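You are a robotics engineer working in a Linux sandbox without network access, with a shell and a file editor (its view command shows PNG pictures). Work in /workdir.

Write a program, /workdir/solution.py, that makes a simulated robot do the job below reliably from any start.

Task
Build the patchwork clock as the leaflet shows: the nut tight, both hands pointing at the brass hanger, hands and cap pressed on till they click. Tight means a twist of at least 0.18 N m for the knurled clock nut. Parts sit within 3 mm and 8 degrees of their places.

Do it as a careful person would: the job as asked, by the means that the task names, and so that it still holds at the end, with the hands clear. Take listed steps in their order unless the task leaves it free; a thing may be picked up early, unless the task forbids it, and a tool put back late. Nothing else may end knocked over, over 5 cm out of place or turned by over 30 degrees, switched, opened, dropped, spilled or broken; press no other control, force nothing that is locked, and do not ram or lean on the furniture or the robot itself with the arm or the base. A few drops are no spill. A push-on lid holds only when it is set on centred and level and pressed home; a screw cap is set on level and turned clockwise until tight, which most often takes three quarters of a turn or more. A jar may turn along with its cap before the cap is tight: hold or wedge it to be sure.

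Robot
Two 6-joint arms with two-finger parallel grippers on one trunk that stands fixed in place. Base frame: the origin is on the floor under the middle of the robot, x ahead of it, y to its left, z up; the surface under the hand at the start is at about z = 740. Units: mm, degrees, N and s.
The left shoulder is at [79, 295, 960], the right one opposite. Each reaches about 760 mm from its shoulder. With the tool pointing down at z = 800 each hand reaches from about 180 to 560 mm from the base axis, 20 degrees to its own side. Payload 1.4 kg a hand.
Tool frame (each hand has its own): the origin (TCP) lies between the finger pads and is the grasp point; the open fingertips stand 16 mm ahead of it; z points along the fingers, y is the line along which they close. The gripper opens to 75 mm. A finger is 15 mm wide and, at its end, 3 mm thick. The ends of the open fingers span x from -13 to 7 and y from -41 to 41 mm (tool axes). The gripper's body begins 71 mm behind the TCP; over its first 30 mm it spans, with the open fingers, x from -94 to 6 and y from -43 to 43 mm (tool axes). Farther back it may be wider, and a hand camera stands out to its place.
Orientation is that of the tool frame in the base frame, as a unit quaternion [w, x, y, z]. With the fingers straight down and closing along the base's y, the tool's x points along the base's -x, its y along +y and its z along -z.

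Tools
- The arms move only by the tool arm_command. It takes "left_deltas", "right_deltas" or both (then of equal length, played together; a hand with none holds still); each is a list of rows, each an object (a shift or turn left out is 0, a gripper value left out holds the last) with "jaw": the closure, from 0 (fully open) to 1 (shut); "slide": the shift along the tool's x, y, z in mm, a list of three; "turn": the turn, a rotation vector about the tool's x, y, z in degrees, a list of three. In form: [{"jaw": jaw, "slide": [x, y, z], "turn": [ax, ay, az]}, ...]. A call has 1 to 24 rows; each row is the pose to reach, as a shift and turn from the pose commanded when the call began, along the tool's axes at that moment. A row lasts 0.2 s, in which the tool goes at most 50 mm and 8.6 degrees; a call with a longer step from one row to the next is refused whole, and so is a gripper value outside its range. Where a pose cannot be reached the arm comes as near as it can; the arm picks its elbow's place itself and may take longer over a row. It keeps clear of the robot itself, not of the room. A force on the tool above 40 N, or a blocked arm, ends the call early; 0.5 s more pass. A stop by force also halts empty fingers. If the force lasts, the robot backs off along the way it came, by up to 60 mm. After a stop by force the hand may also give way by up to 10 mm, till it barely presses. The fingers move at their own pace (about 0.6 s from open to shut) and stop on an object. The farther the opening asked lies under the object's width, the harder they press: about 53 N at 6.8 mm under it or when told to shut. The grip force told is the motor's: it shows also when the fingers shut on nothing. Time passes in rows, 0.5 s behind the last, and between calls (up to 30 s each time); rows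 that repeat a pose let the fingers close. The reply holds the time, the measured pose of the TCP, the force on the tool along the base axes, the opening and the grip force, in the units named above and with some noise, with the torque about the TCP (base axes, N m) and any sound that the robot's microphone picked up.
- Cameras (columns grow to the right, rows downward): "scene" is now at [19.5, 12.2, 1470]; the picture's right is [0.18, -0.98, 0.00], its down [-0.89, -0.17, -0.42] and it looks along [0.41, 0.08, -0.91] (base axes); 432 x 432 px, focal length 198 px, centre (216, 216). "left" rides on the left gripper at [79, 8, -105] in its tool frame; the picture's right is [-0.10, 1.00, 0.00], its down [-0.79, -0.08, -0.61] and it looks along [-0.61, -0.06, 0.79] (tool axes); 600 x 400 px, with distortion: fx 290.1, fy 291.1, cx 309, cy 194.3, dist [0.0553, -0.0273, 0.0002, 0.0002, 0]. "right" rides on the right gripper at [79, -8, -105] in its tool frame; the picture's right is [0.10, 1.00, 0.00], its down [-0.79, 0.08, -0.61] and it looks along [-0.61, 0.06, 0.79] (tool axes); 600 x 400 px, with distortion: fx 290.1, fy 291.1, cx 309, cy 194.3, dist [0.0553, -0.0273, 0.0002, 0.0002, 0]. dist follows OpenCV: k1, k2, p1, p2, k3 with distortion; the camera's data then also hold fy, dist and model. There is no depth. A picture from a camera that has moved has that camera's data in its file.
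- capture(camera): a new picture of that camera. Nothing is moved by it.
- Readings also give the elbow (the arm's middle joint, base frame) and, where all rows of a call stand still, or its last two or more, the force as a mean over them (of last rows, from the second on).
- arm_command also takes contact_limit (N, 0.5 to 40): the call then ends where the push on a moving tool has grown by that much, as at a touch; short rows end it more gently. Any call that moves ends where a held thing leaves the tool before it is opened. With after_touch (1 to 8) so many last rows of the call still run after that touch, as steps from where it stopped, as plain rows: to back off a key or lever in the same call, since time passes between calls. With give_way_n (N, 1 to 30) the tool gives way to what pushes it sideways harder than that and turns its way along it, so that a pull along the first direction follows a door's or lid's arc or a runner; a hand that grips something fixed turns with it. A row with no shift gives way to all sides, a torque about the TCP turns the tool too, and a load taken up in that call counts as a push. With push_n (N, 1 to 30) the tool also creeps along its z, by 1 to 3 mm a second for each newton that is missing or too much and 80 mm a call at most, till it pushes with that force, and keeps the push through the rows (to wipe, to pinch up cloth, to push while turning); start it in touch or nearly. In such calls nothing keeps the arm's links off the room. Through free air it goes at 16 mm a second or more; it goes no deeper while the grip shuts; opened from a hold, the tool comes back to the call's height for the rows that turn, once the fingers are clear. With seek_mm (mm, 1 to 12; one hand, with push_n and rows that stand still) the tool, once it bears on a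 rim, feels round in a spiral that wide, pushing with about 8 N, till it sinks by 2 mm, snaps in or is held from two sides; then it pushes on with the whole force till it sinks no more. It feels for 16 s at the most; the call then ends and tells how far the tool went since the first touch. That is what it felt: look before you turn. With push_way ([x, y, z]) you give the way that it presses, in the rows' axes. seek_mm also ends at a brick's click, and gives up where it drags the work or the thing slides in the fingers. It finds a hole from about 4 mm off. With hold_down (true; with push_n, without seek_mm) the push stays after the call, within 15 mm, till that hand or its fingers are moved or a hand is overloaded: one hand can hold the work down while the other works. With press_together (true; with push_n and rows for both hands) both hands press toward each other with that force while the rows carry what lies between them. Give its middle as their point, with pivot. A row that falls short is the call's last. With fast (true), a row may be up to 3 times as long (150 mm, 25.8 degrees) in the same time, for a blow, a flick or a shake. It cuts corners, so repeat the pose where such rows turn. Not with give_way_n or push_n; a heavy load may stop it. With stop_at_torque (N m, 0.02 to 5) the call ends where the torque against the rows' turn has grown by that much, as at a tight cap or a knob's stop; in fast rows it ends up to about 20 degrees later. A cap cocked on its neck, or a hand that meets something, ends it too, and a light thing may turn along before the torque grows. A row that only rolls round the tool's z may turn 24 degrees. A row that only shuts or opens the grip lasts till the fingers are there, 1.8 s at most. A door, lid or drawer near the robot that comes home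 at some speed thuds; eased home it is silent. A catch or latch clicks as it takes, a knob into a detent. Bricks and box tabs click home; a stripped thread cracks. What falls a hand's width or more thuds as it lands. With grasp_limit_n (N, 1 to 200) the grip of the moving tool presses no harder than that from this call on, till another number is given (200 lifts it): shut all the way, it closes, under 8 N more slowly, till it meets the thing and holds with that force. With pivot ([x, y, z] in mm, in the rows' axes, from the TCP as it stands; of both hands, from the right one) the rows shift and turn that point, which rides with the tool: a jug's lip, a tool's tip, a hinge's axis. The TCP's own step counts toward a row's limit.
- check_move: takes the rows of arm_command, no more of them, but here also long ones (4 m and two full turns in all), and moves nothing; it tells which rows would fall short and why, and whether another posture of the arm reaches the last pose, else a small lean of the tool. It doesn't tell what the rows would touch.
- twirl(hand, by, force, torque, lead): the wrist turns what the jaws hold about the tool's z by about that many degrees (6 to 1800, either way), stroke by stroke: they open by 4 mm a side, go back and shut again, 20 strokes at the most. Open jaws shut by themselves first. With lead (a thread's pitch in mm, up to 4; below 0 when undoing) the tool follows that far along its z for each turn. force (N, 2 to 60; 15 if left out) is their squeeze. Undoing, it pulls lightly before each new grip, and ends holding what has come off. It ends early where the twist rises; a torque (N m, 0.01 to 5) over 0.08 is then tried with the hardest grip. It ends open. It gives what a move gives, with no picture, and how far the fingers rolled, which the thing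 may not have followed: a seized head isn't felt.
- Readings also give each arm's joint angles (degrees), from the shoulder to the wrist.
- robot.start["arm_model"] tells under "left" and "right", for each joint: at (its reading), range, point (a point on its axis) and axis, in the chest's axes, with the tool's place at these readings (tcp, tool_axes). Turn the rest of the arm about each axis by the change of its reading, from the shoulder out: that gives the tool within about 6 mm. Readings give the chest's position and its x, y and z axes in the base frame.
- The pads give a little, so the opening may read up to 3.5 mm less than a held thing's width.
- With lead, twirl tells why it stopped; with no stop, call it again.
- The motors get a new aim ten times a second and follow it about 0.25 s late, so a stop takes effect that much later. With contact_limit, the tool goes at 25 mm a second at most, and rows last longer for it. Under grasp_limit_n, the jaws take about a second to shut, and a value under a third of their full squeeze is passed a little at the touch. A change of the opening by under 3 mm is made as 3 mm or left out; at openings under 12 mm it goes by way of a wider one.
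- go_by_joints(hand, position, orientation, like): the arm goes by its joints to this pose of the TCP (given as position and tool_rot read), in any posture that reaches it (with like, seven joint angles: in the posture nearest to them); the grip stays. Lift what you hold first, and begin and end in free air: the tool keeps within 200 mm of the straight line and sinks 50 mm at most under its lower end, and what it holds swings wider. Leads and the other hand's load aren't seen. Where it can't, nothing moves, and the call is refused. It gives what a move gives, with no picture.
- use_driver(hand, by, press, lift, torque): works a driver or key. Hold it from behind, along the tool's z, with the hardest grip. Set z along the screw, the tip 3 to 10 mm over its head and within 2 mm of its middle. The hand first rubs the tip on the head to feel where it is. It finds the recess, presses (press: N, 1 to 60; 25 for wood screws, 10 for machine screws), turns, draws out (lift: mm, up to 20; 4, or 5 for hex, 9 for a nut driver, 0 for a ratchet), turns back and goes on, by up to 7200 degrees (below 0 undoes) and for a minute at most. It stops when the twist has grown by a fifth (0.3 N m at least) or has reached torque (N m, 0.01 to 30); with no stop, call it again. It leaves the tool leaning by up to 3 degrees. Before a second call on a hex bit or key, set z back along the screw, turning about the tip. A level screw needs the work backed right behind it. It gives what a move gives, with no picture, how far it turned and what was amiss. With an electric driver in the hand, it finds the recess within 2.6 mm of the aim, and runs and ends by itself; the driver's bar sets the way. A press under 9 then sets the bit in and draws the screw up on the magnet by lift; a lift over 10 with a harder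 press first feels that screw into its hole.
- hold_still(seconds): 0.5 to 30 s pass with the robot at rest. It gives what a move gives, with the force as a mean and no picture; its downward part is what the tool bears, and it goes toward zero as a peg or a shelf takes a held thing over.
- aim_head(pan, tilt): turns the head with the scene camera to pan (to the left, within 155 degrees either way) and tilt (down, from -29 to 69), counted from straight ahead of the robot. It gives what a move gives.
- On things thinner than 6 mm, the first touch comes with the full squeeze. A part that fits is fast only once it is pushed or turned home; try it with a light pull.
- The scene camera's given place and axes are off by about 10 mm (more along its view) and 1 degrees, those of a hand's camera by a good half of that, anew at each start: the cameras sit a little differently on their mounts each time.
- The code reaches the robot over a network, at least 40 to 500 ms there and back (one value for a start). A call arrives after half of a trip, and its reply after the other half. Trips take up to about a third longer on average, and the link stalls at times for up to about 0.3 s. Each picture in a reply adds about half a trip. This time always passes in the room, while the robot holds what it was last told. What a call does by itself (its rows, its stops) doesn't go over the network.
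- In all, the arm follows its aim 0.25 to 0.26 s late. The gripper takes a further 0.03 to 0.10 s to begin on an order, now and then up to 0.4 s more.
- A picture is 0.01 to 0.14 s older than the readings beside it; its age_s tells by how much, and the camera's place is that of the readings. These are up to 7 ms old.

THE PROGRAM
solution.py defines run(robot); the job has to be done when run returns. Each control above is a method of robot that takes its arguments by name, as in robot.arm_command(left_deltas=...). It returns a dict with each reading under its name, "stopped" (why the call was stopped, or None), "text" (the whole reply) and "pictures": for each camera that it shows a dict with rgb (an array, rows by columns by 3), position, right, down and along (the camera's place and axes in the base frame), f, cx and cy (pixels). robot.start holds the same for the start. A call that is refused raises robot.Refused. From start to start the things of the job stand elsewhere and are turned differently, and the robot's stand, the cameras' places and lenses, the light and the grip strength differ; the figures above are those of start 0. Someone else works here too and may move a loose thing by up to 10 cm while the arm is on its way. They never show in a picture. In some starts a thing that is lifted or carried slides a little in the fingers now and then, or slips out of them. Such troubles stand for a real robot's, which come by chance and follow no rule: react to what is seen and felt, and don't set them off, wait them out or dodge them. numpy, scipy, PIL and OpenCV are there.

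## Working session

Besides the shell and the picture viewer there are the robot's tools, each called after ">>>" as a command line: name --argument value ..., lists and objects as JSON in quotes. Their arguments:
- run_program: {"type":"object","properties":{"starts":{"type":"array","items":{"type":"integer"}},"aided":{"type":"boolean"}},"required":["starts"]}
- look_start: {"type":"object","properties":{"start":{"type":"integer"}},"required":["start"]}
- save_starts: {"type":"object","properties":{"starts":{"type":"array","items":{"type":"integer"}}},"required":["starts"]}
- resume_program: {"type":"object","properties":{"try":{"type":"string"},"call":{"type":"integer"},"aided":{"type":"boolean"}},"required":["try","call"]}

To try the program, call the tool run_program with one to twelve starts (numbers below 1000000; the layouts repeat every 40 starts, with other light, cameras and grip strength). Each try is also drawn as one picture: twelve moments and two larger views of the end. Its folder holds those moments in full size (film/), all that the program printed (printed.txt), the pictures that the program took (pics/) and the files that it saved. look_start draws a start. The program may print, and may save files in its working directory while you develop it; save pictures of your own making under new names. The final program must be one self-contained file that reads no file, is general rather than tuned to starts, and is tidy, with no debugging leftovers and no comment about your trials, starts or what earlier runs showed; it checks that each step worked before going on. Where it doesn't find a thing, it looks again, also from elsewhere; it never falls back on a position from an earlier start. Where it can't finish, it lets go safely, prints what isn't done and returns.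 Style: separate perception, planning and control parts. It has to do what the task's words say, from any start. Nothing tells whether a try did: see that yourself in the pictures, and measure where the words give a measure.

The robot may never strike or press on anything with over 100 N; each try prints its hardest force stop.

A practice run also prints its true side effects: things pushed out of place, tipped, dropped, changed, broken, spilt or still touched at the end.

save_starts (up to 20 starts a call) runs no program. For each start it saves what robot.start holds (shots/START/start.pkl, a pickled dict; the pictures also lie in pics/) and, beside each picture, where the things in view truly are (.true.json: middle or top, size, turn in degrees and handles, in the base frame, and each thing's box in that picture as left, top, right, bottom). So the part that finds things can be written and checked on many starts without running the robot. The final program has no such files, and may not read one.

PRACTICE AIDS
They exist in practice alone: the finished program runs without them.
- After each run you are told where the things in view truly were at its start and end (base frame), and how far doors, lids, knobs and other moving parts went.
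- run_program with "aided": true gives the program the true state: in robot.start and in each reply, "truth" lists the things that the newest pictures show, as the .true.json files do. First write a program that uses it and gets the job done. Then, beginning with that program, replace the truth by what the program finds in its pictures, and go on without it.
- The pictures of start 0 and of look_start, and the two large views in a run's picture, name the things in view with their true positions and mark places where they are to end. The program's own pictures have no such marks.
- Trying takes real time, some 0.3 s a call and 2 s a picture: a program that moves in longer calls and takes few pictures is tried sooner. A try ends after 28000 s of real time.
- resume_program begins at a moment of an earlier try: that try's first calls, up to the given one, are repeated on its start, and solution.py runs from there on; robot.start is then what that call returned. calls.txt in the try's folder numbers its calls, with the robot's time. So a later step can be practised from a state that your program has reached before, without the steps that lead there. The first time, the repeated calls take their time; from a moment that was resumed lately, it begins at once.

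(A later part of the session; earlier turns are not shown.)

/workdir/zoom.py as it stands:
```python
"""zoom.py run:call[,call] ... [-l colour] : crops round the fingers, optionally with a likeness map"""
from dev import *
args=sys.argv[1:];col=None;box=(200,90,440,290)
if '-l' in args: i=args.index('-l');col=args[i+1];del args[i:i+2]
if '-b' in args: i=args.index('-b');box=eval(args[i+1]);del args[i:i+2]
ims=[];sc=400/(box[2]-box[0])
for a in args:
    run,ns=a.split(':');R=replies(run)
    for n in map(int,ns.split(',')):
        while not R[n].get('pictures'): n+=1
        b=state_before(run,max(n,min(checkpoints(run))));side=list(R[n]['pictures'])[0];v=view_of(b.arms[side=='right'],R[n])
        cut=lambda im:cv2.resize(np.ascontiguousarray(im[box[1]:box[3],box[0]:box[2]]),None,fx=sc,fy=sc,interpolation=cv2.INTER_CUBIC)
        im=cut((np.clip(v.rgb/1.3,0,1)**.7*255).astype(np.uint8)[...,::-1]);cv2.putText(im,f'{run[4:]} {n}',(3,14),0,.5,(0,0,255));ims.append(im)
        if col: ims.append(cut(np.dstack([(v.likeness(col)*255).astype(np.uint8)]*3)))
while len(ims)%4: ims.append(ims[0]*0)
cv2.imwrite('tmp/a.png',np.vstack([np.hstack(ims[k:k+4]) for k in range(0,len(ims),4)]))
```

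```bash
cd /workdir && for s in 3:756:905 4:687:860 7:876:995 8:793:925 1:625:770; do IFS=: read a b c <<< "$s"; echo == $a; W=200 ./lg 037_start$a "s\] plate|fit plate|poised|TROUBLE|squeeze" $b $c | sed 's/ [0-9]*s\]/]/' | paste - - - - | cut -c1-220; done
```

```text
== 3
[756] fit plate ag 0.79 n 211 vis 0.17	[758] fit plate ag 0.82 n 280 vis 0.28	[760] fit plate ag 0.81 n 309 vis 0.25	[762] poised in 2 [1.95 0.44] gap -0.8
[763] squeeze 23.4	[771] fit plate ag 0.81 n 306 vis 0.25	[772] poised in 1 [0.16 1.06] gap -0.1	[773] squeeze 22.7
[781] fit plate ag 0.88 n 330 vis 0.25	[781] poised in 0 [0.49 1.11] gap 0.7	[782] squeeze 22.7	[790] fit plate ag 0.85 n 320 vis 0.25
[791] poised in 1 [1.87 0.87] gap 0.4	[792] squeeze 22.7	[800] fit plate ag 0.77 n 285 vis 0.24	[800] poised in 0 [0.77 0. ] gap -0.2
[801] squeeze 22.7	[809] fit plate ag 0.66 n 242 vis 0.24	[809] fit plate ag 0.65 n 241 vis 0.24	[810] poised in 1 [0.21 0.29] gap 0.8
[811] squeeze 22.7	[819] fit plate ag 0.64 n 236 vis 0.24	[819] fit plate ag 0.64 n 236 vis 0.24	[820] poised in 1 [0.85 0.25] gap 0.5
[821] squeeze 22.8	[829] fit plate ag 0.67 n 246 vis 0.24	[829] fit plate ag 0.67 n 246 vis 0.24	[831] poised in 2 [0.11 1.23] gap 1.0
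[832] squeeze 22.9	[840] fit plate ag 0.69 n 254 vis 0.25	[840] fit plate ag 0.70 n 255 vis 0.24	[849] poised in 9 [1.42 2.23] gap 1.5
[850] squeeze 22.9	[858] fit plate ag 0.68 n 255 vis 0.26	[858] fit plate ag 0.68 n 257 vis 0.26	[868] poised in 10 [0.08 3.37] gap 2.3
[869] squeeze 23.0	[877] fit plate ag 0.76 n 299 vis 0.27	[888] TROUBLE in poise something is in the way of the left hand	[898] fit plate ag 0.77 n 229 vis 0.32
[898] fit plate ag 0.76 n 238 vis 0.35	[898] fit plate ag 0.78 n 140 vis 0.36	[898] fit plate ag 0.74 n 223 vis 0.32	[898] fit plate ag 0.76 n 242 vis 0.35
[898] fit plate ag 0.78 n 140 vis 0.36	[901] fit plate ag 0.76 n 260 vis 0.28	[903] fit plate ag 0.66 n 254 vis 0.25	[903] fit plate ag 0.66 n 252 vis 0.25
[903] poised in 0 [0.92 0.66] gap -0.9	[904] squeeze 22.7		
== 4
[687] fit plate ag 0.77 n 258 vis 0.26	[690] fit plate ag 0.85 n 308 vis 0.31	[692] fit plate ag 0.83 n 335 vis 0.27	[693] poised in 1 [0.77 0.95] gap 0.4
[694] squeeze 23.4	[702] fit plate ag 0.85 n 345 vis 0.27	[702] poised in 0 [0.3 1.4] gap 0.3	[703] squeeze 22.6
[711] fit plate ag 0.87 n 357 vis 0.27	[711] poised in 0 [0.28 0.54] gap -0.5	[712] squeeze 22.6	[720] fit plate ag 0.86 n 350 vis 0.26
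[720] poised in 0 [0.85 0.56] gap 0.3	[721] squeeze 22.6	[729] fit plate ag 0.83 n 335 vis 0.26	[729] poised in 0 [0.84 1.25] gap 0.0
[730] squeeze 22.6	[738] fit plate ag 0.86 n 347 vis 0.26	[738] poised in 0 [0.58 0.61] gap -0.5	[739] squeeze 22.6
[747] fit plate ag 0.72 n 288 vis 0.26	[747] poised in 0 [0.14 0.58] gap -0.1	[748] squeeze 22.6	[756] fit plate ag 0.68 n 274 vis 0.26
[756] fit plate ag 0.68 n 273 vis 0.26	[756] poised in 0 [1.01 0.14] gap 0.4	[757] squeeze 22.6	[765] fit plate ag 0.66 n 267 vis 0.27
[765] fit plate ag 0.67 n 269 vis 0.27	[768] poised in 3 [0.86 0.41] gap 1.0	[769] squeeze 22.6	[777] fit plate ag 0.66 n 267 vis 0.27
[777] fit plate ag 0.66 n 269 vis 0.27	[783] poised in 6 [0.36 1.17] gap 1.2	[784] squeeze 22.6	[792] fit plate ag 0.67 n 275 vis 0.28
[792] fit plate ag 0.67 n 276 vis 0.28	[802] poised in 10 [1.67 2.74] gap 1.4	[803] squeeze 23.0	[811] fit plate ag 0.69 n 281 vis 0.28
[811] fit plate ag 0.69 n 281 vis 0.28	[821] poised in 10 [2.02 1.57] gap 2.3	[822] squeeze 22.6	[830] fit plate ag 0.73 n 311 vis 0.30
[841] TROUBLE in poise something is in the way of the left hand	[852] fit plate ag 0.78 n 193 vis 0.37	[852] fit plate ag 0.74 n 236 vis 0.35	[852] fit plate ag 0.78 n 145 vis 0.36
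[852] fit plate ag 0.79 n 194 vis 0.37	[852] fit plate ag 0.73 n 232 vis 0.35	[852] fit plate ag 0.78 n 145 vis 0.36	[855] fit plate ag 0.81 n 292 vis 0.30
[857] fit plate ag 0.72 n 291 vis 0.27	[857] poised in 0 [0.63 0.12] gap 0.6	[858] squeeze 22.6	[860] TROUBLE in twist the left arm stopped: stopped in row 4 (left hand: the torque grew by the amount asked; the commanded
== 7
[876] fit plate ag 0.70 n 237 vis 0.29	[878] fit plate ag 0.77 n 264 vis 0.31	[880] fit plate ag 0.75 n 295 vis 0.29	[881] poised in 1 [0.82 1.18] gap 0.6
[882] squeeze 23.8	[890] fit plate ag 0.77 n 295 vis 0.28	[890] poised in 0 [0.96 0.97] gap -1.2	[891] squeeze 23.5
[899] fit plate ag 0.75 n 289 vis 0.28	[899] poised in 0 [0.46 0.33] gap 0.3	[900] squeeze 22.8	[908] fit plate ag 0.78 n 297 vis 0.28
[908] poised in 0 [1.21 0.25] gap 0.7	[909] squeeze 22.8	[917] fit plate ag 0.78 n 299 vis 0.28	[917] poised in 0 [1.16 0.43] gap 0.2
[918] squeeze 22.8	[926] fit plate ag 0.79 n 302 vis 0.28	[926] poised in 0 [1.01 1.04] gap 0.3	[927] squeeze 22.8
[935] fit plate ag 0.79 n 299 vis 0.28	[935] poised in 0 [0.29 0.37] gap 0.4	[936] squeeze 22.8	[944] fit plate ag 0.73 n 276 vis 0.28
[944] poised in 0 [0.39 0.38] gap 0.5	[945] squeeze 22.8	[953] fit plate ag 0.69 n 259 vis 0.28	[953] fit plate ag 0.67 n 249 vis 0.28
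[956] poised in 3 [0.85 1.86] gap 1.2	[957] squeeze 22.8	[965] fit plate ag 0.69 n 262 vis 0.29	[965] fit plate ag 0.69 n 264 vis 0.29
[976] TROUBLE in poise something is in the way of the left hand	[987] fit plate ag 0.72 n 228 vis 0.35	[987] fit plate ag 0.80 n 141 vis 0.36	[987] fit plate ag 0.75 n 240 vis 0.35
[987] fit plate ag 0.72 n 227 vis 0.35	[987] fit plate ag 0.79 n 141 vis 0.36	[987] fit plate ag 0.77 n 246 vis 0.35	[990] fit plate ag 0.74 n 257 vis 0.32
[992] fit plate ag 0.68 n 261 vis 0.29	[992] fit plate ag 0.69 n 267 vis 0.29	[993] poised in 1 [0.38 1.27] gap -0.9	[994] squeeze 22.4
== 8
[793] fit plate ag 0.79 n 225 vis 0.21	[795] fit plate ag 0.79 n 270 vis 0.32	[797] fit plate ag 0.84 n 326 vis 0.29	[800] poised in 3 [0.37 0.81] gap 0.2
[801] squeeze 23.8	[809] fit plate ag 0.83 n 330 vis 0.30	[813] poised in 4 [0.51 1.15] gap 0.9	[814] squeeze 23.8
[822] fit plate ag 0.86 n 338 vis 0.30	[822] poised in 0 [0.54 0.45] gap -0.4	[823] squeeze 22.8	[831] fit plate ag 0.81 n 322 vis 0.29
[831] poised in 0 [0.56 1.7 ] gap -1.0	[832] squeeze 22.8	[840] fit plate ag 0.78 n 306 vis 0.29	[840] poised in 0 [0.19 0.02] gap -0.3
[841] squeeze 22.8	[849] fit plate ag 0.79 n 302 vis 0.29	[849] poised in 0 [1.07 1.26] gap 0.2	[850] squeeze 22.8
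[858] fit plate ag 0.75 n 289 vis 0.28	[858] poised in 0 [0.04 0.19] gap 0.4	[859] squeeze 22.8	[867] fit plate ag 0.75 n 280 vis 0.28
[867] poised in 0 [0.97 0.24] gap 1.0	[868] squeeze 22.8	[876] fit plate ag 0.72 n 276 vis 0.29	[886] poised in 10 [1.89 2.12] gap 2.3
[887] squeeze 22.8	[895] fit plate ag 0.73 n 296 vis 0.32	[906] TROUBLE in poise something is in the way of the left hand	[917] fit plate ag 0.77 n 250 vis 0.36
[917] fit plate ag 0.78 n 141 vis 0.36	[917] fit plate ag 0.04 n 9 vis 0.34	[917] fit plate ag 0.72 n 221 vis 0.33	[917] fit plate ag 0.76 n 247 vis 0.36
[917] fit plate ag 0.78 n 141 vis 0.36	[917] fit plate ag 0.71 n 221 vis 0.33	[920] fit plate ag 0.76 n 260 vis 0.32	[922] fit plate ag 0.73 n 285 vis 0.30
== 1
[625] fit plate ag 0.75 n 261 vis 0.28	[631] fit plate ag 0.80 n 264 vis 0.28	[633] fit plate ag 0.78 n 315 vis 0.28	[634] poised in 1 [1.67 1.76] gap -0.1
[635] squeeze 22.7	[643] fit plate ag 0.78 n 304 vis 0.26	[647] poised in 4 [0.92 0.91] gap -0.3	[648] squeeze 22.7
[656] fit plate ag 0.77 n 288 vis 0.25	[656] poised in 0 [0.25 1.75] gap -0.2	[657] squeeze 22.7	[665] fit plate ag 0.78 n 292 vis 0.25
[665] poised in 0 [0.5 1.46] gap -0.3	[666] squeeze 23.0	[674] fit plate ag 0.73 n 274 vis 0.25	[674] poised in 0 [0.84 0.41] gap 0.5
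[675] squeeze 23.0	[683] fit plate ag 0.72 n 268 vis 0.25	[685] poised in 2 [0.62 1.62] gap 0.7	[686] squeeze 23.0
[694] fit plate ag 0.68 n 258 vis 0.25	[694] fit plate ag 0.67 n 254 vis 0.25	[700] poised in 6 [1.89 1.57] gap 0.6	[701] squeeze 23.0
[709] fit plate ag 0.68 n 254 vis 0.25	[709] fit plate ag 0.68 n 254 vis 0.25	[715] poised in 6 [1.67 1.62] gap 1.5	[716] squeeze 23.0
[724] fit plate ag 0.66 n 247 vis 0.26	[724] fit plate ag 0.66 n 247 vis 0.26	[734] poised in 10 [2.55 2.93] gap 2.4	[735] squeeze 23.0
[743] fit plate ag 0.68 n 257 vis 0.26	[743] fit plate ag 0.69 n 260 vis 0.26	[753] poised in 10 [0.83 2.34] gap 2.8	[754] squeeze 15.8
[754] TROUBLE in grip_on_shaft the fingers missed their hold at the shaft	[764] fit plate ag 0.75 n 143 vis 0.37	[764] fit plate ag 0.76 n 240 vis 0.35	[764] fit plate ag 0.74 n 180 vis 0.37
[764] fit plate ag 0.74 n 140 vis 0.36	[764] fit plate ag 0.76 n 237 vis 0.34	[764] fit plate ag 0.74 n 179 vis 0.37	[766] fit plate ag 0.74 n 256 vis 0.29
[768] fit plate ag 0.79 n 314 vis 0.27	[769] poised in 1 [0.81 0.27] gap -1.0	[770] squeeze 22.7	
```

```bash
cd /workdir && cat lg; W=200 ./lg 037_start3 "plate \[" 756 905 | head -30;  W=200 ./lg 037_start8 "plate \[" 793 925 | head -30; python zoom.py 037_start3:760,800,840,877
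```

```text
#!/bin/bash
# lg run pattern [from] : filtered log
f=$(ls -d /workdir/runs/$1*|head -1)/log.txt
awk -F'[[ ]' -v a=${3:-0} -v b=${4:-99999} '($2+0>=a && $2+0<=b) || !/^\[/' $f | grep -E "$2" | sed -E "s/array\(|np.float64\(|'|\)//g; s/ +/ /g" | cut -c1-${W:-170}
[756 1544s] plate [ 2.66 0.44 0.55 -0.32 -0.14 0.3 ]
[758 1548s] plate [-2.59 -0.79 -1.18 -0.1 0.17 -0.22]
[760 1553s] plate [-0.27 -2.12 0.19 -0.11 0.09 -0.38]
[771 1580s] plate [ 0.57 2.59 0.72 0.11 -0.14 0.41]
[781 1604s] plate [ 0.73 -0.32 0. -0.01 -0.05 -0.13]
[790 1626s] plate [ 0.33 0.09 0. -0. 0.08 -0.07]
[800 1649s] plate [ 0.32 -0.06 -0.03 0.03 0.23 0.24]
[809 1672s] plate [-0.1 0.45 0.09 0.18 0.06 -0.05]
[819 1695s] plate [-0.02 0.12 -0.33 0.1 0.14 -0.32]
[829 1719s] plate [ 0.22 0.03 0.18 -0.01 -0.11 -0.01]
[840 1745s] plate [-0. 0.13 0.09 0.08 -0.15 0.09]
[858 1785s] plate [-0.19 0.06 -0.04 -0.01 -0.06 0.06]
[877 1827s] plate [-0.27 0.3 0.49 -0.05 -0.3 -0.06]
[901 1877s] plate [-0.38 1.62 -0.97 -0.14 0.25 0. ]
[903 1882s] plate [ 1.01 1.05 0.19 -0.06 -0.22 0.23]
[793 1671s] plate [ 1.94 -0.53 1.72 -0.41 -0.14 0.2 ]
[795 1676s] plate [-2.49 -1. -1.86 0.14 0.32 0.09]
[797 1680s] plate [-0.23 -2.26 -0.28 -0.03 -0.02 -0.42]
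[809 1709s] plate [ 0.92 2.64 1.61 -0.21 -0.01 0.32]
[822 1739s] plate [ 1.22 0.51 -0.31 0.22 -0.12 0.08]
[831 1761s] plate [-1.12 0.59 0.27 0.04 0.14 -0.09]
[840 1785s] plate [-0.07 -0.71 0.16 -0.21 -0.04 -0.06]
[849 1807s] plate [-0.83 0.53 -0.04 -0.03 0.09 -0.09]
[858 1828s] plate [ 0.25 -0.1 -0.09 0.15 0.18 0.07]
[867 1850s] plate [-0.14 -0.21 -1.07 0.03 0.21 0.04]
[876 1871s] plate [ 0.66 -0.31 0.02 -0.03 -0.12 -0.14]
[895 1914s] plate [ 0.11 0.6 -0.1 0.29 -0.11 -0. ]
[920 1971s] plate [ 1.3 3.93 -0.24 -0.1 0.21 0.13]
[922 1975s] plate [-0.47 -0.7 -1.35 -0.02 0.18 -0.07]
```

View /workdir/tmp/a.png

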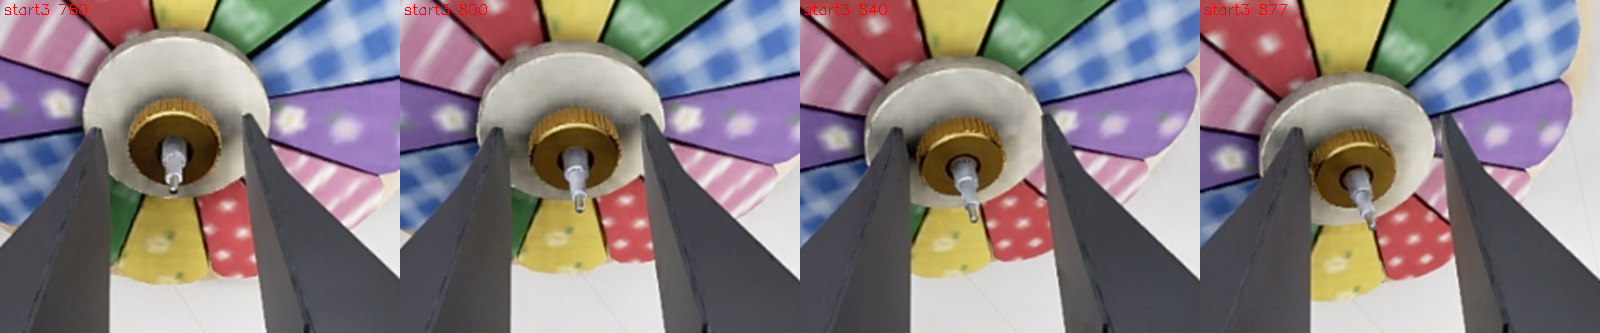

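```bash
cd /workdir && cp -r src src_037 && sed -n 1,207p src/a_geometry.py
```

```text
import itertools

import cv2
import numpy as np
from scipy.optimize import least_squares

# ======================================================================== geometry

UP = np.array([0.0, 0.0, 1.0])
TOOL_DOWN = np.diag([-1.0, 1.0, -1.0])


def rot_x(deg):
    c, s = np.cos(np.radians(deg)), np.sin(np.radians(deg))
    return np.array([[1, 0, 0], [0, c, -s], [0, s, c]])


def rot_y(deg):
    c, s = np.cos(np.radians(deg)), np.sin(np.radians(deg))
    return np.array([[c, 0, s], [0, 1, 0], [-s, 0, c]])


def rot_z(deg):
    c, s = np.cos(np.radians(deg)), np.sin(np.radians(deg))
    return np.array([[c, -s, 0], [s, c, 0], [0, 0, 1]])


def from_rotvec(deg):
    return cv2.Rodrigues(np.radians(np.asarray(deg, float)))[0]


def to_rotvec(R):
    axis = np.array([R[2, 1] - R[1, 2], R[0, 2] - R[2, 0], R[1, 0] - R[0, 1]]) / 2
    sine, cosine = np.linalg.norm(axis), (np.trace(R) - 1) / 2
    if sine < 1e-4 and cosine < 0:
        return np.degrees(cv2.Rodrigues(R)[0].ravel())
    return axis * np.degrees(np.arctan2(sine, cosine)) / max(sine, 1e-12)


def from_quaternion(quat):
    w, *v = np.asarray(quat, float) / np.linalg.norm(quat)
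    K = np.array([[0, -v[2], v[1]], [v[2], 0, -v[0]], [-v[1], v[0], 0]])
    return np.eye(3) + 2 * w * K + 2 * K @ K


def to_quaternion(R):
    turn = np.radians(to_rotvec(R))
    angle = np.linalg.norm(turn)
    return [float(np.cos(angle / 2)), *map(float, turn * np.sin(angle / 2) / max(angle, 1e-12))]


def nearest_rotation(M):
    u, _, v = np.linalg.svd(M)
    return u @ v


def wrap(deg):
    return (deg + 180.0) % 360.0 - 180.0


def bearing(v):
    return float(np.degrees(np.arctan2(v[1], v[0])))


def flat_distance(a, b):
    return float(np.hypot(a[0] - b[0], a[1] - b[1]))


class Pose:
    """A rigid frame: origin p (mm) and axes R (columns) in its parent frame."""

    def __init__(self, p=(0, 0, 0), R=None):
        self.p = np.array(p, float)
        self.R = np.eye(3) if R is None else R

    def __matmul__(self, other):
        return Pose(self.p + self.R @ other.p, self.R @ other.R)

    def __call__(self, points):
        return np.asarray(points, float) @ self.R.T + self.p

    def inverse(self):
        return Pose(-self.R.T @ self.p, self.R.T)

    def shifted(self, offset):
        return Pose(self.p + offset, self.R)

    def raised(self, height):
        return self.shifted(UP * height)

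    def nudged(self, step):
        """Shifted by step[:3] and turned about its own origin by step[3:], in the parent's axes."""
        return Pose(self.p + step[:3], from_rotvec(step[3:]) @ self.R)

    def step_to(self, other):
        return np.r_[other.p - self.p, to_rotvec(other.R @ self.R.T)]

    @property
    def yaw(self):
        return bearing(self.R[:, 0])

    @property
    def tilt(self):
        return float(np.degrees(np.arccos(np.clip(self.R[2, 2], -1, 1))))


def level_pose(p, yaw):
    return Pose(p, rot_z(yaw))


class Kinematics:
    """Closed-form kinematics of one arm. Joints: base, shoulder, elbow, wrist pitch, wrist yaw, roll.

    offsets: the true joint angles less the readings. The readings of the tool's place are right at one pose.
    """

    SHOULDER_OUT = 20.0
    UPPER_ARM = 264.0
    FOREARM = np.array([245.0, 0.0, 60.0])
    WRIST = 74.0
    HAND = np.array([166.3, 0.0, -44.0])
    FLANGE_TO_TOOL = np.array([[0.0, 0, 1], [0, 1, 0], [-1, 0, 0]])
    FOOT_TILT = -1.1
    USUAL_OFFSETS = np.array([0, 1.1, 0, 0, 0, 0])
    OFFSET_SPREADS = np.array([0.5, 0.35, 0.45, 2.5, 1.5, 2.8])

    def __init__(self, side, offsets=USUAL_OFFSETS):
        self.sign = 1 if side == "right" else -1
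        self.base = np.array([60.0, -300.0 * self.sign, 960.0])
        self.low = np.array([-148.0, -88, -62, -88, -88, -118])    # the elbow is kept from straightening
        self.high = np.array([148.0, 118, 85, 88, 88, 118])
        self.offsets, self.foot = offsets, Pose()
        trusted, tilt = Pose([400, self.base[1], 860], TOOL_DOWN), rot_y(self.FOOT_TILT)
        self.foot = Pose(trusted.p - tilt @ self.forward(self.inverse(trusted) + offsets).p, tilt)

    def joints_from_reading(self, angles):
        s = self.sign
        return np.array([s * angles[0], angles[1], angles[3] - 90, angles[4], s * (90 - angles[5]), s * angles[6]])

    def reading_from_joints(self, q):
        s = self.sign
        return [float(v) for v in (s * q[0], q[1], 0, q[2] + 90, q[3], 90 - s * q[4], s * q[5])]

    def chain(self, q):
        """The tool's pose, and a point and the direction of each joint's axis."""
        R1 = rot_z(q[0])
        R2 = R1 @ rot_y(q[1])
        R3 = R2 @ rot_y(q[2])
        R4 = R3 @ rot_y(q[3])
        R5 = R4 @ rot_z(q[4])
        R6 = R5 @ rot_x(q[5])
        shoulder = self.base + R1[:, 0] * self.SHOULDER_OUT
        elbow = shoulder + R2[:, 2] * self.UPPER_ARM
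        pitch = elbow + R3 @ self.FOREARM
        wrist = pitch + R4[:, 0] * self.WRIST
        points = np.array([self.base, shoulder, elbow, pitch, wrist, wrist])
        axes = np.array([UP, R1[:, 1], R1[:, 1], R1[:, 1], R4[:, 2], R5[:, 0]])
        return self.foot @ Pose(wrist + R6 @ self.HAND, R6 @ self.FLANGE_TO_TOOL), self.foot(points), axes @ self.foot.R.T

    def forward(self, q):
        return self.chain(q)[0]

    def as_read(self, reading):
        """The tool's pose as the robot reckons it from readings or commands of the joints."""
        return self.foot.inverse() @ self.forward(reading)

    def jacobian(self, q, point=None):
        """Shift of a point on the tool (mm) and turn of the tool (degrees) for each degree of each joint."""
        tool, points, axes = self.chain(q)
        point = tool.p if point is None else point
        return np.vstack([np.cross(axes, point - points).T * np.pi / 180, axes.T])

    def inverse(self, tool):
        """The joints for a pose, whatever their ranges; the arm is stretched out toward a pose beyond its reach."""
        tool = self.foot.inverse() @ tool
        flange = tool.R @ self.FLANGE_TO_TOOL.T
        wrist = tool.p - flange @ self.HAND - self.base
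        q1 = bearing(wrist)
        M = rot_z(-q1) @ flange
        pitch = np.arctan2(-M[2, 0], M[0, 0])
        x = np.hypot(wrist[0], wrist[1]) - self.SHOULDER_OUT - self.WRIST * np.cos(pitch)
        z = wrist[2] + self.WRIST * np.sin(pitch)
        a, b = self.UPPER_ARM, np.hypot(*self.FOREARM[::2])
        span = min(max(np.hypot(x, z), 40), a + b - 0.1)
        q2 = np.arctan2(x, z) - np.arccos((a * a + span * span - b * b) / (2 * a * span))
        q3 = np.pi - np.arccos((a * a + b * b - span * span) / (2 * a * b)) - np.arctan2(*self.FOREARM[::2])
        q5, q6 = np.arcsin(min(max(M[1, 0], -1), 1)), np.arctan2(-M[1, 2], M[1, 1])
        return np.r_[q1, np.degrees([q2, q3, pitch - q2 - q3, q5, q6])]

    def margin(self, q):
        """Degrees left to the nearest end of a joint's range."""
        return float(min((q - self.offsets - self.low).min(), (self.high + self.offsets - q).min()))

    def nearest(self, tool, point):
        """Joints for a pose; where it is out of reach, the tool leans so that the point on it keeps its place."""
        q, low, high = self.inverse(tool), self.low + self.offsets + 3, self.high + self.offsets - 3
        if self.margin(q) >= 3:
            return q
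        q, weight = np.clip(q, low, high), np.array([1, 1, 1, 0.15, 0.15, 0.15])
        for _ in range(15):
            now = self.forward(q)
            error = np.r_[tool(point) - now(point), to_rotvec(tool.R @ now.R.T)] * weight
            J = self.jacobian(q, now(point)) * weight[:, None]
            pull = J.T @ error
            J[:, ((q <= low) & (pull < 0)) | ((q >= high) & (pull > 0))] = 0
            q = np.clip(q + np.clip(np.linalg.solve(J.T @ J + 0.01 * np.eye(6), J.T @ error), -8, 8), low, high)
        return q
```

```bash
cd /workdir && cat src/b_shapes.py
```

```text
# ======================================================================== the kit and the gripper


def prism(outline, bottom, top):
    outline = np.asarray(outline, float)
    return np.vstack([np.c_[outline, np.full(len(outline), float(z))] for z in (bottom, top)])


def mirrored(half):
    return list(half) + [(x, -y) for x, y in reversed(half) if y]


def circle(radius, corners=24):
    a = np.arange(corners) * 2 * np.pi / corners
    return radius * np.c_[np.cos(a), np.sin(a)]


def cylinder(radius, bottom, top, corners=24):
    return prism(circle(radius, corners), bottom, top)


class Kind:
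    """A sort of part, as convex solids. Its frame lies in its underside, x toward a wide end or a point."""

    def __init__(self, name, colour, solids, hole=0.0, count=1):
        self.name, self.colour, self.solids, self.hole, self.count = name, colour, solids, hole, count
        points = np.vstack(solids)
        self.height = float(points[:, 2].max())
        self.radius = float(np.hypot(points[:, 0], points[:, 1]).max())
        self.is_petal, self.is_hand = name.endswith("petal"), name.endswith("hand")
        self.is_round = not (self.is_petal or self.is_hand)
        self.depth_spread = 1.5 if self.is_petal else 0.1       # only a large outline tells how far away it is
        self.middle = np.array([0.35 * self.radius if self.is_hand else 4.0 * self.is_petal, 0, self.height / 2])

    def overturned(self, pose):
        """The pose with the same outline and the other side up."""
        return pose @ Pose(UP * (10.5 if self.is_petal else self.height), rot_x(180))

    def at(self, pose):
        return [pose(solid) for solid in self.solids]


PETAL_OUTLINE = np.array(mirrored([(-29.45, 5.8), (18.7, 18.65), (23.4, 16.9), (27.2, 11.7), (29.45, 3.8)]))
PETAL_BODY = np.vstack([prism(PETAL_OUTLINE, 0, 10.5), prism(0.4 * PETAL_OUTLINE, 11.5, 12)])
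PETAL_COLOURS = ("red", "yellow", "green", "blue", "purple", "pink")
PETALS = [Kind(colour + " petal", colour, [PETAL_BODY], count=2) for colour in PETAL_COLOURS]
HUB = cylinder(9.0, 0, 6.2)
MEDALLION = Kind("medallion", "cream", [cylinder(28.0, 0, 8, 36)], hole=5.3)
NUT = Kind("nut", "brass", [cylinder(12.6, 0, 8)], hole=5.2)
HOUR_HAND = Kind("hour hand", "black", [HUB, prism(mirrored([(7, 3.05), (35, 6), (50, 0)]), 0.6, 2)], hole=3.55)
MINUTE_HAND = Kind("minute hand", "black", [HUB, prism(mirrored([(7, 3.0), (53.3, 4), (76, 0)]), 0.6, 2)], hole=2.55)
CAP = Kind("cap", "orange", [np.vstack([cylinder(7.3, 0, 8), cylinder(3.6, 9.2, 9.5, 12)])], hole=1.5)
FASTENERS = [NUT, HOUR_HAND, MINUTE_HAND, CAP]
KINDS = [*PETALS, MEDALLION, *FASTENERS]            # in the leaflet's order

# The plate's frame lies in its face, at the shaft, with x toward the hanger.
TABLE_HEIGHT = 740.0
FACE_HEIGHT = TABLE_HEIGHT + 23.5
PLATE_RADIUS = 94.0
PLATE_DISC = np.vstack([cylinder(PLATE_RADIUS, -6.8, -0.9, 96), cylinder(PLATE_RADIUS - 0.9, -7.7, 0, 96)])
HANGER = prism(mirrored([(90, 11), (113, 11), (118.5, 9.5), (122.5, 5.5), (124, 0)]), -5.5, -2.5)
RIB_HEIGHT = 5.4
RIBS = [prism(mirrored([(47.45, 2), (66.8, 2)]), 0, RIB_HEIGHT) @ rot_z(-30 * hour).T for hour in range(12)]
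PETAL_SEATS = [level_pose(rot_z(-30 * hour)[:, 0] * 53.5, -30 * hour) for hour in range(12)]
SHAFT_STEPS = [(1.2, 50.5), (2.25, 45.5), (3.25, 37.5), (4.9, 28.7)]        # the radius and the top of each
SHAFT = [cylinder(radius, 0, top, 12) for radius, top in SHAFT_STEPS]
SHAFT_HEIGHT = SHAFT_STEPS[0][1]
SEATS = {kind: PETAL_SEATS[hour::6] for hour, kind in enumerate(PETALS)}
SEATS.update({kind: [Pose([0, 0, height])] for kind, height in (
    (MEDALLION, 12.0), (NUT, 20.0), (HOUR_HAND, 30.0), (MINUTE_HAND, 38.0), (CAP, 46.0))})
FREE_DROPS = {MEDALLION: 12.0, NUT: 24.7, HOUR_HAND: 31.5, MINUTE_HAND: 40.0, CAP: 47.0}    # how low each goes with no force

# One finger in tool axes, y counted from its pad: the edges that the hand camera sees, and its bulk.
FINGER_EDGES = np.array([[5.64, 17.05, -34.5], [5.61, 12.05, -22.5], [5.45, 7.67, -11.6], [5.44, 2.73, 15.86],
                         [4.54, 0.34, 16.03], [-5.62, 0.28, 15.94], [-18.41, 0.25, 1.66], [-28.4, 0.92, -9.5],
                         [-49.51, 2.18, -34.5]])
FINGER_SOLIDS = [np.array([[5.5, 0, 16], [5.5, 2.8, 16], [-5.6, 0, 16], [-5.6, 2.8, 16],
                           [5.5, 0, -11.6], [5.5, 7.7, -11.6], [-30, 0, -11.6], [-30, 7.7, -11.6]]),
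                 np.array([[5.5, 0, -11.6], [5.5, 7.7, -11.6], [-30, 0, -11.6], [-30, 7.7, -11.6],
                           [6, 0, -72], [6, 34, -62], [6, 34, -72], [-82, 0, -72], [-82, 24, -72]])]
PAD_OUTLINE = np.array([[5.5, 0, -11.6], [5.5, 0, 16], [-5.6, 0, 16], [-30, 0, -11.6]])
PALM = prism(mirrored([(-94, 48), (10, 48)]), -100, -63)
CAMERA_BODY = np.array([[x, y, z] for y in (-30, 30) for x, z in ((62, -118), (96, -92), (110, -110), (76, -136))])
# What the robot keeps apart: points of the hand, each with its least distance to the platform and to the arm's foot.
HAND_SPHERES = np.array([[x, side * y, z, platform, foot] for side in (-1, 1) for x, y, z, platform, foot in (
    (95, 12, -122, 15, 62), (-6, 34, 0, 25, 64), (-1, 53, -54, 19, 81), (-85, 50, -59, 22, 84), (-42, 16, -65, 57, 116))])
KEEP_OUT_MIDDLE, KEEP_OUT_HALF_SIZE = np.array([0, 0, 823.5]), np.array([157, 427, 30.5])
PLATFORM_FRONT, PLATFORM_END, PLATFORM_HEIGHTS = 167.0, 420.0, (793.5, 854.0)      # the black slab under the arms
FINGERTIP = np.array([0.0, 0.0, 16.0])
FULL_OPENING = 75.0


def finger_points(points, opening):
    """The given points of a finger, for both fingers, in tool axes."""
    return [(points + [0, opening / 2, 0]) * [1, side, 1] for side in (-1, 1)]


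def gripper_solids(opening):
    return [PALM] + [solid for piece in FINGER_SOLIDS for solid in finger_points(piece, opening)]


def filled(solid, steps):
    """Points on the straight lines between all corners of a convex solid."""
    a, b = np.triu_indices(len(solid), 1)
    points = np.linspace(solid[a], solid[b], steps).reshape(-1, 3)
    return np.unique(np.round(points / 1.5), axis=0) * 1.5


FINGER_CLOUD = np.vstack([FINGER_SOLIDS[0], filled(FINGER_SOLIDS[0], 7), filled(FINGER_SOLIDS[1], 7)])
BODY_CLOUD = np.vstack([filled(PALM, 5), filled(CAMERA_BODY, 4)])


def gripper_cloud(opening):
    return np.vstack([BODY_CLOUD, *finger_points(FINGER_CLOUD, opening)])
```

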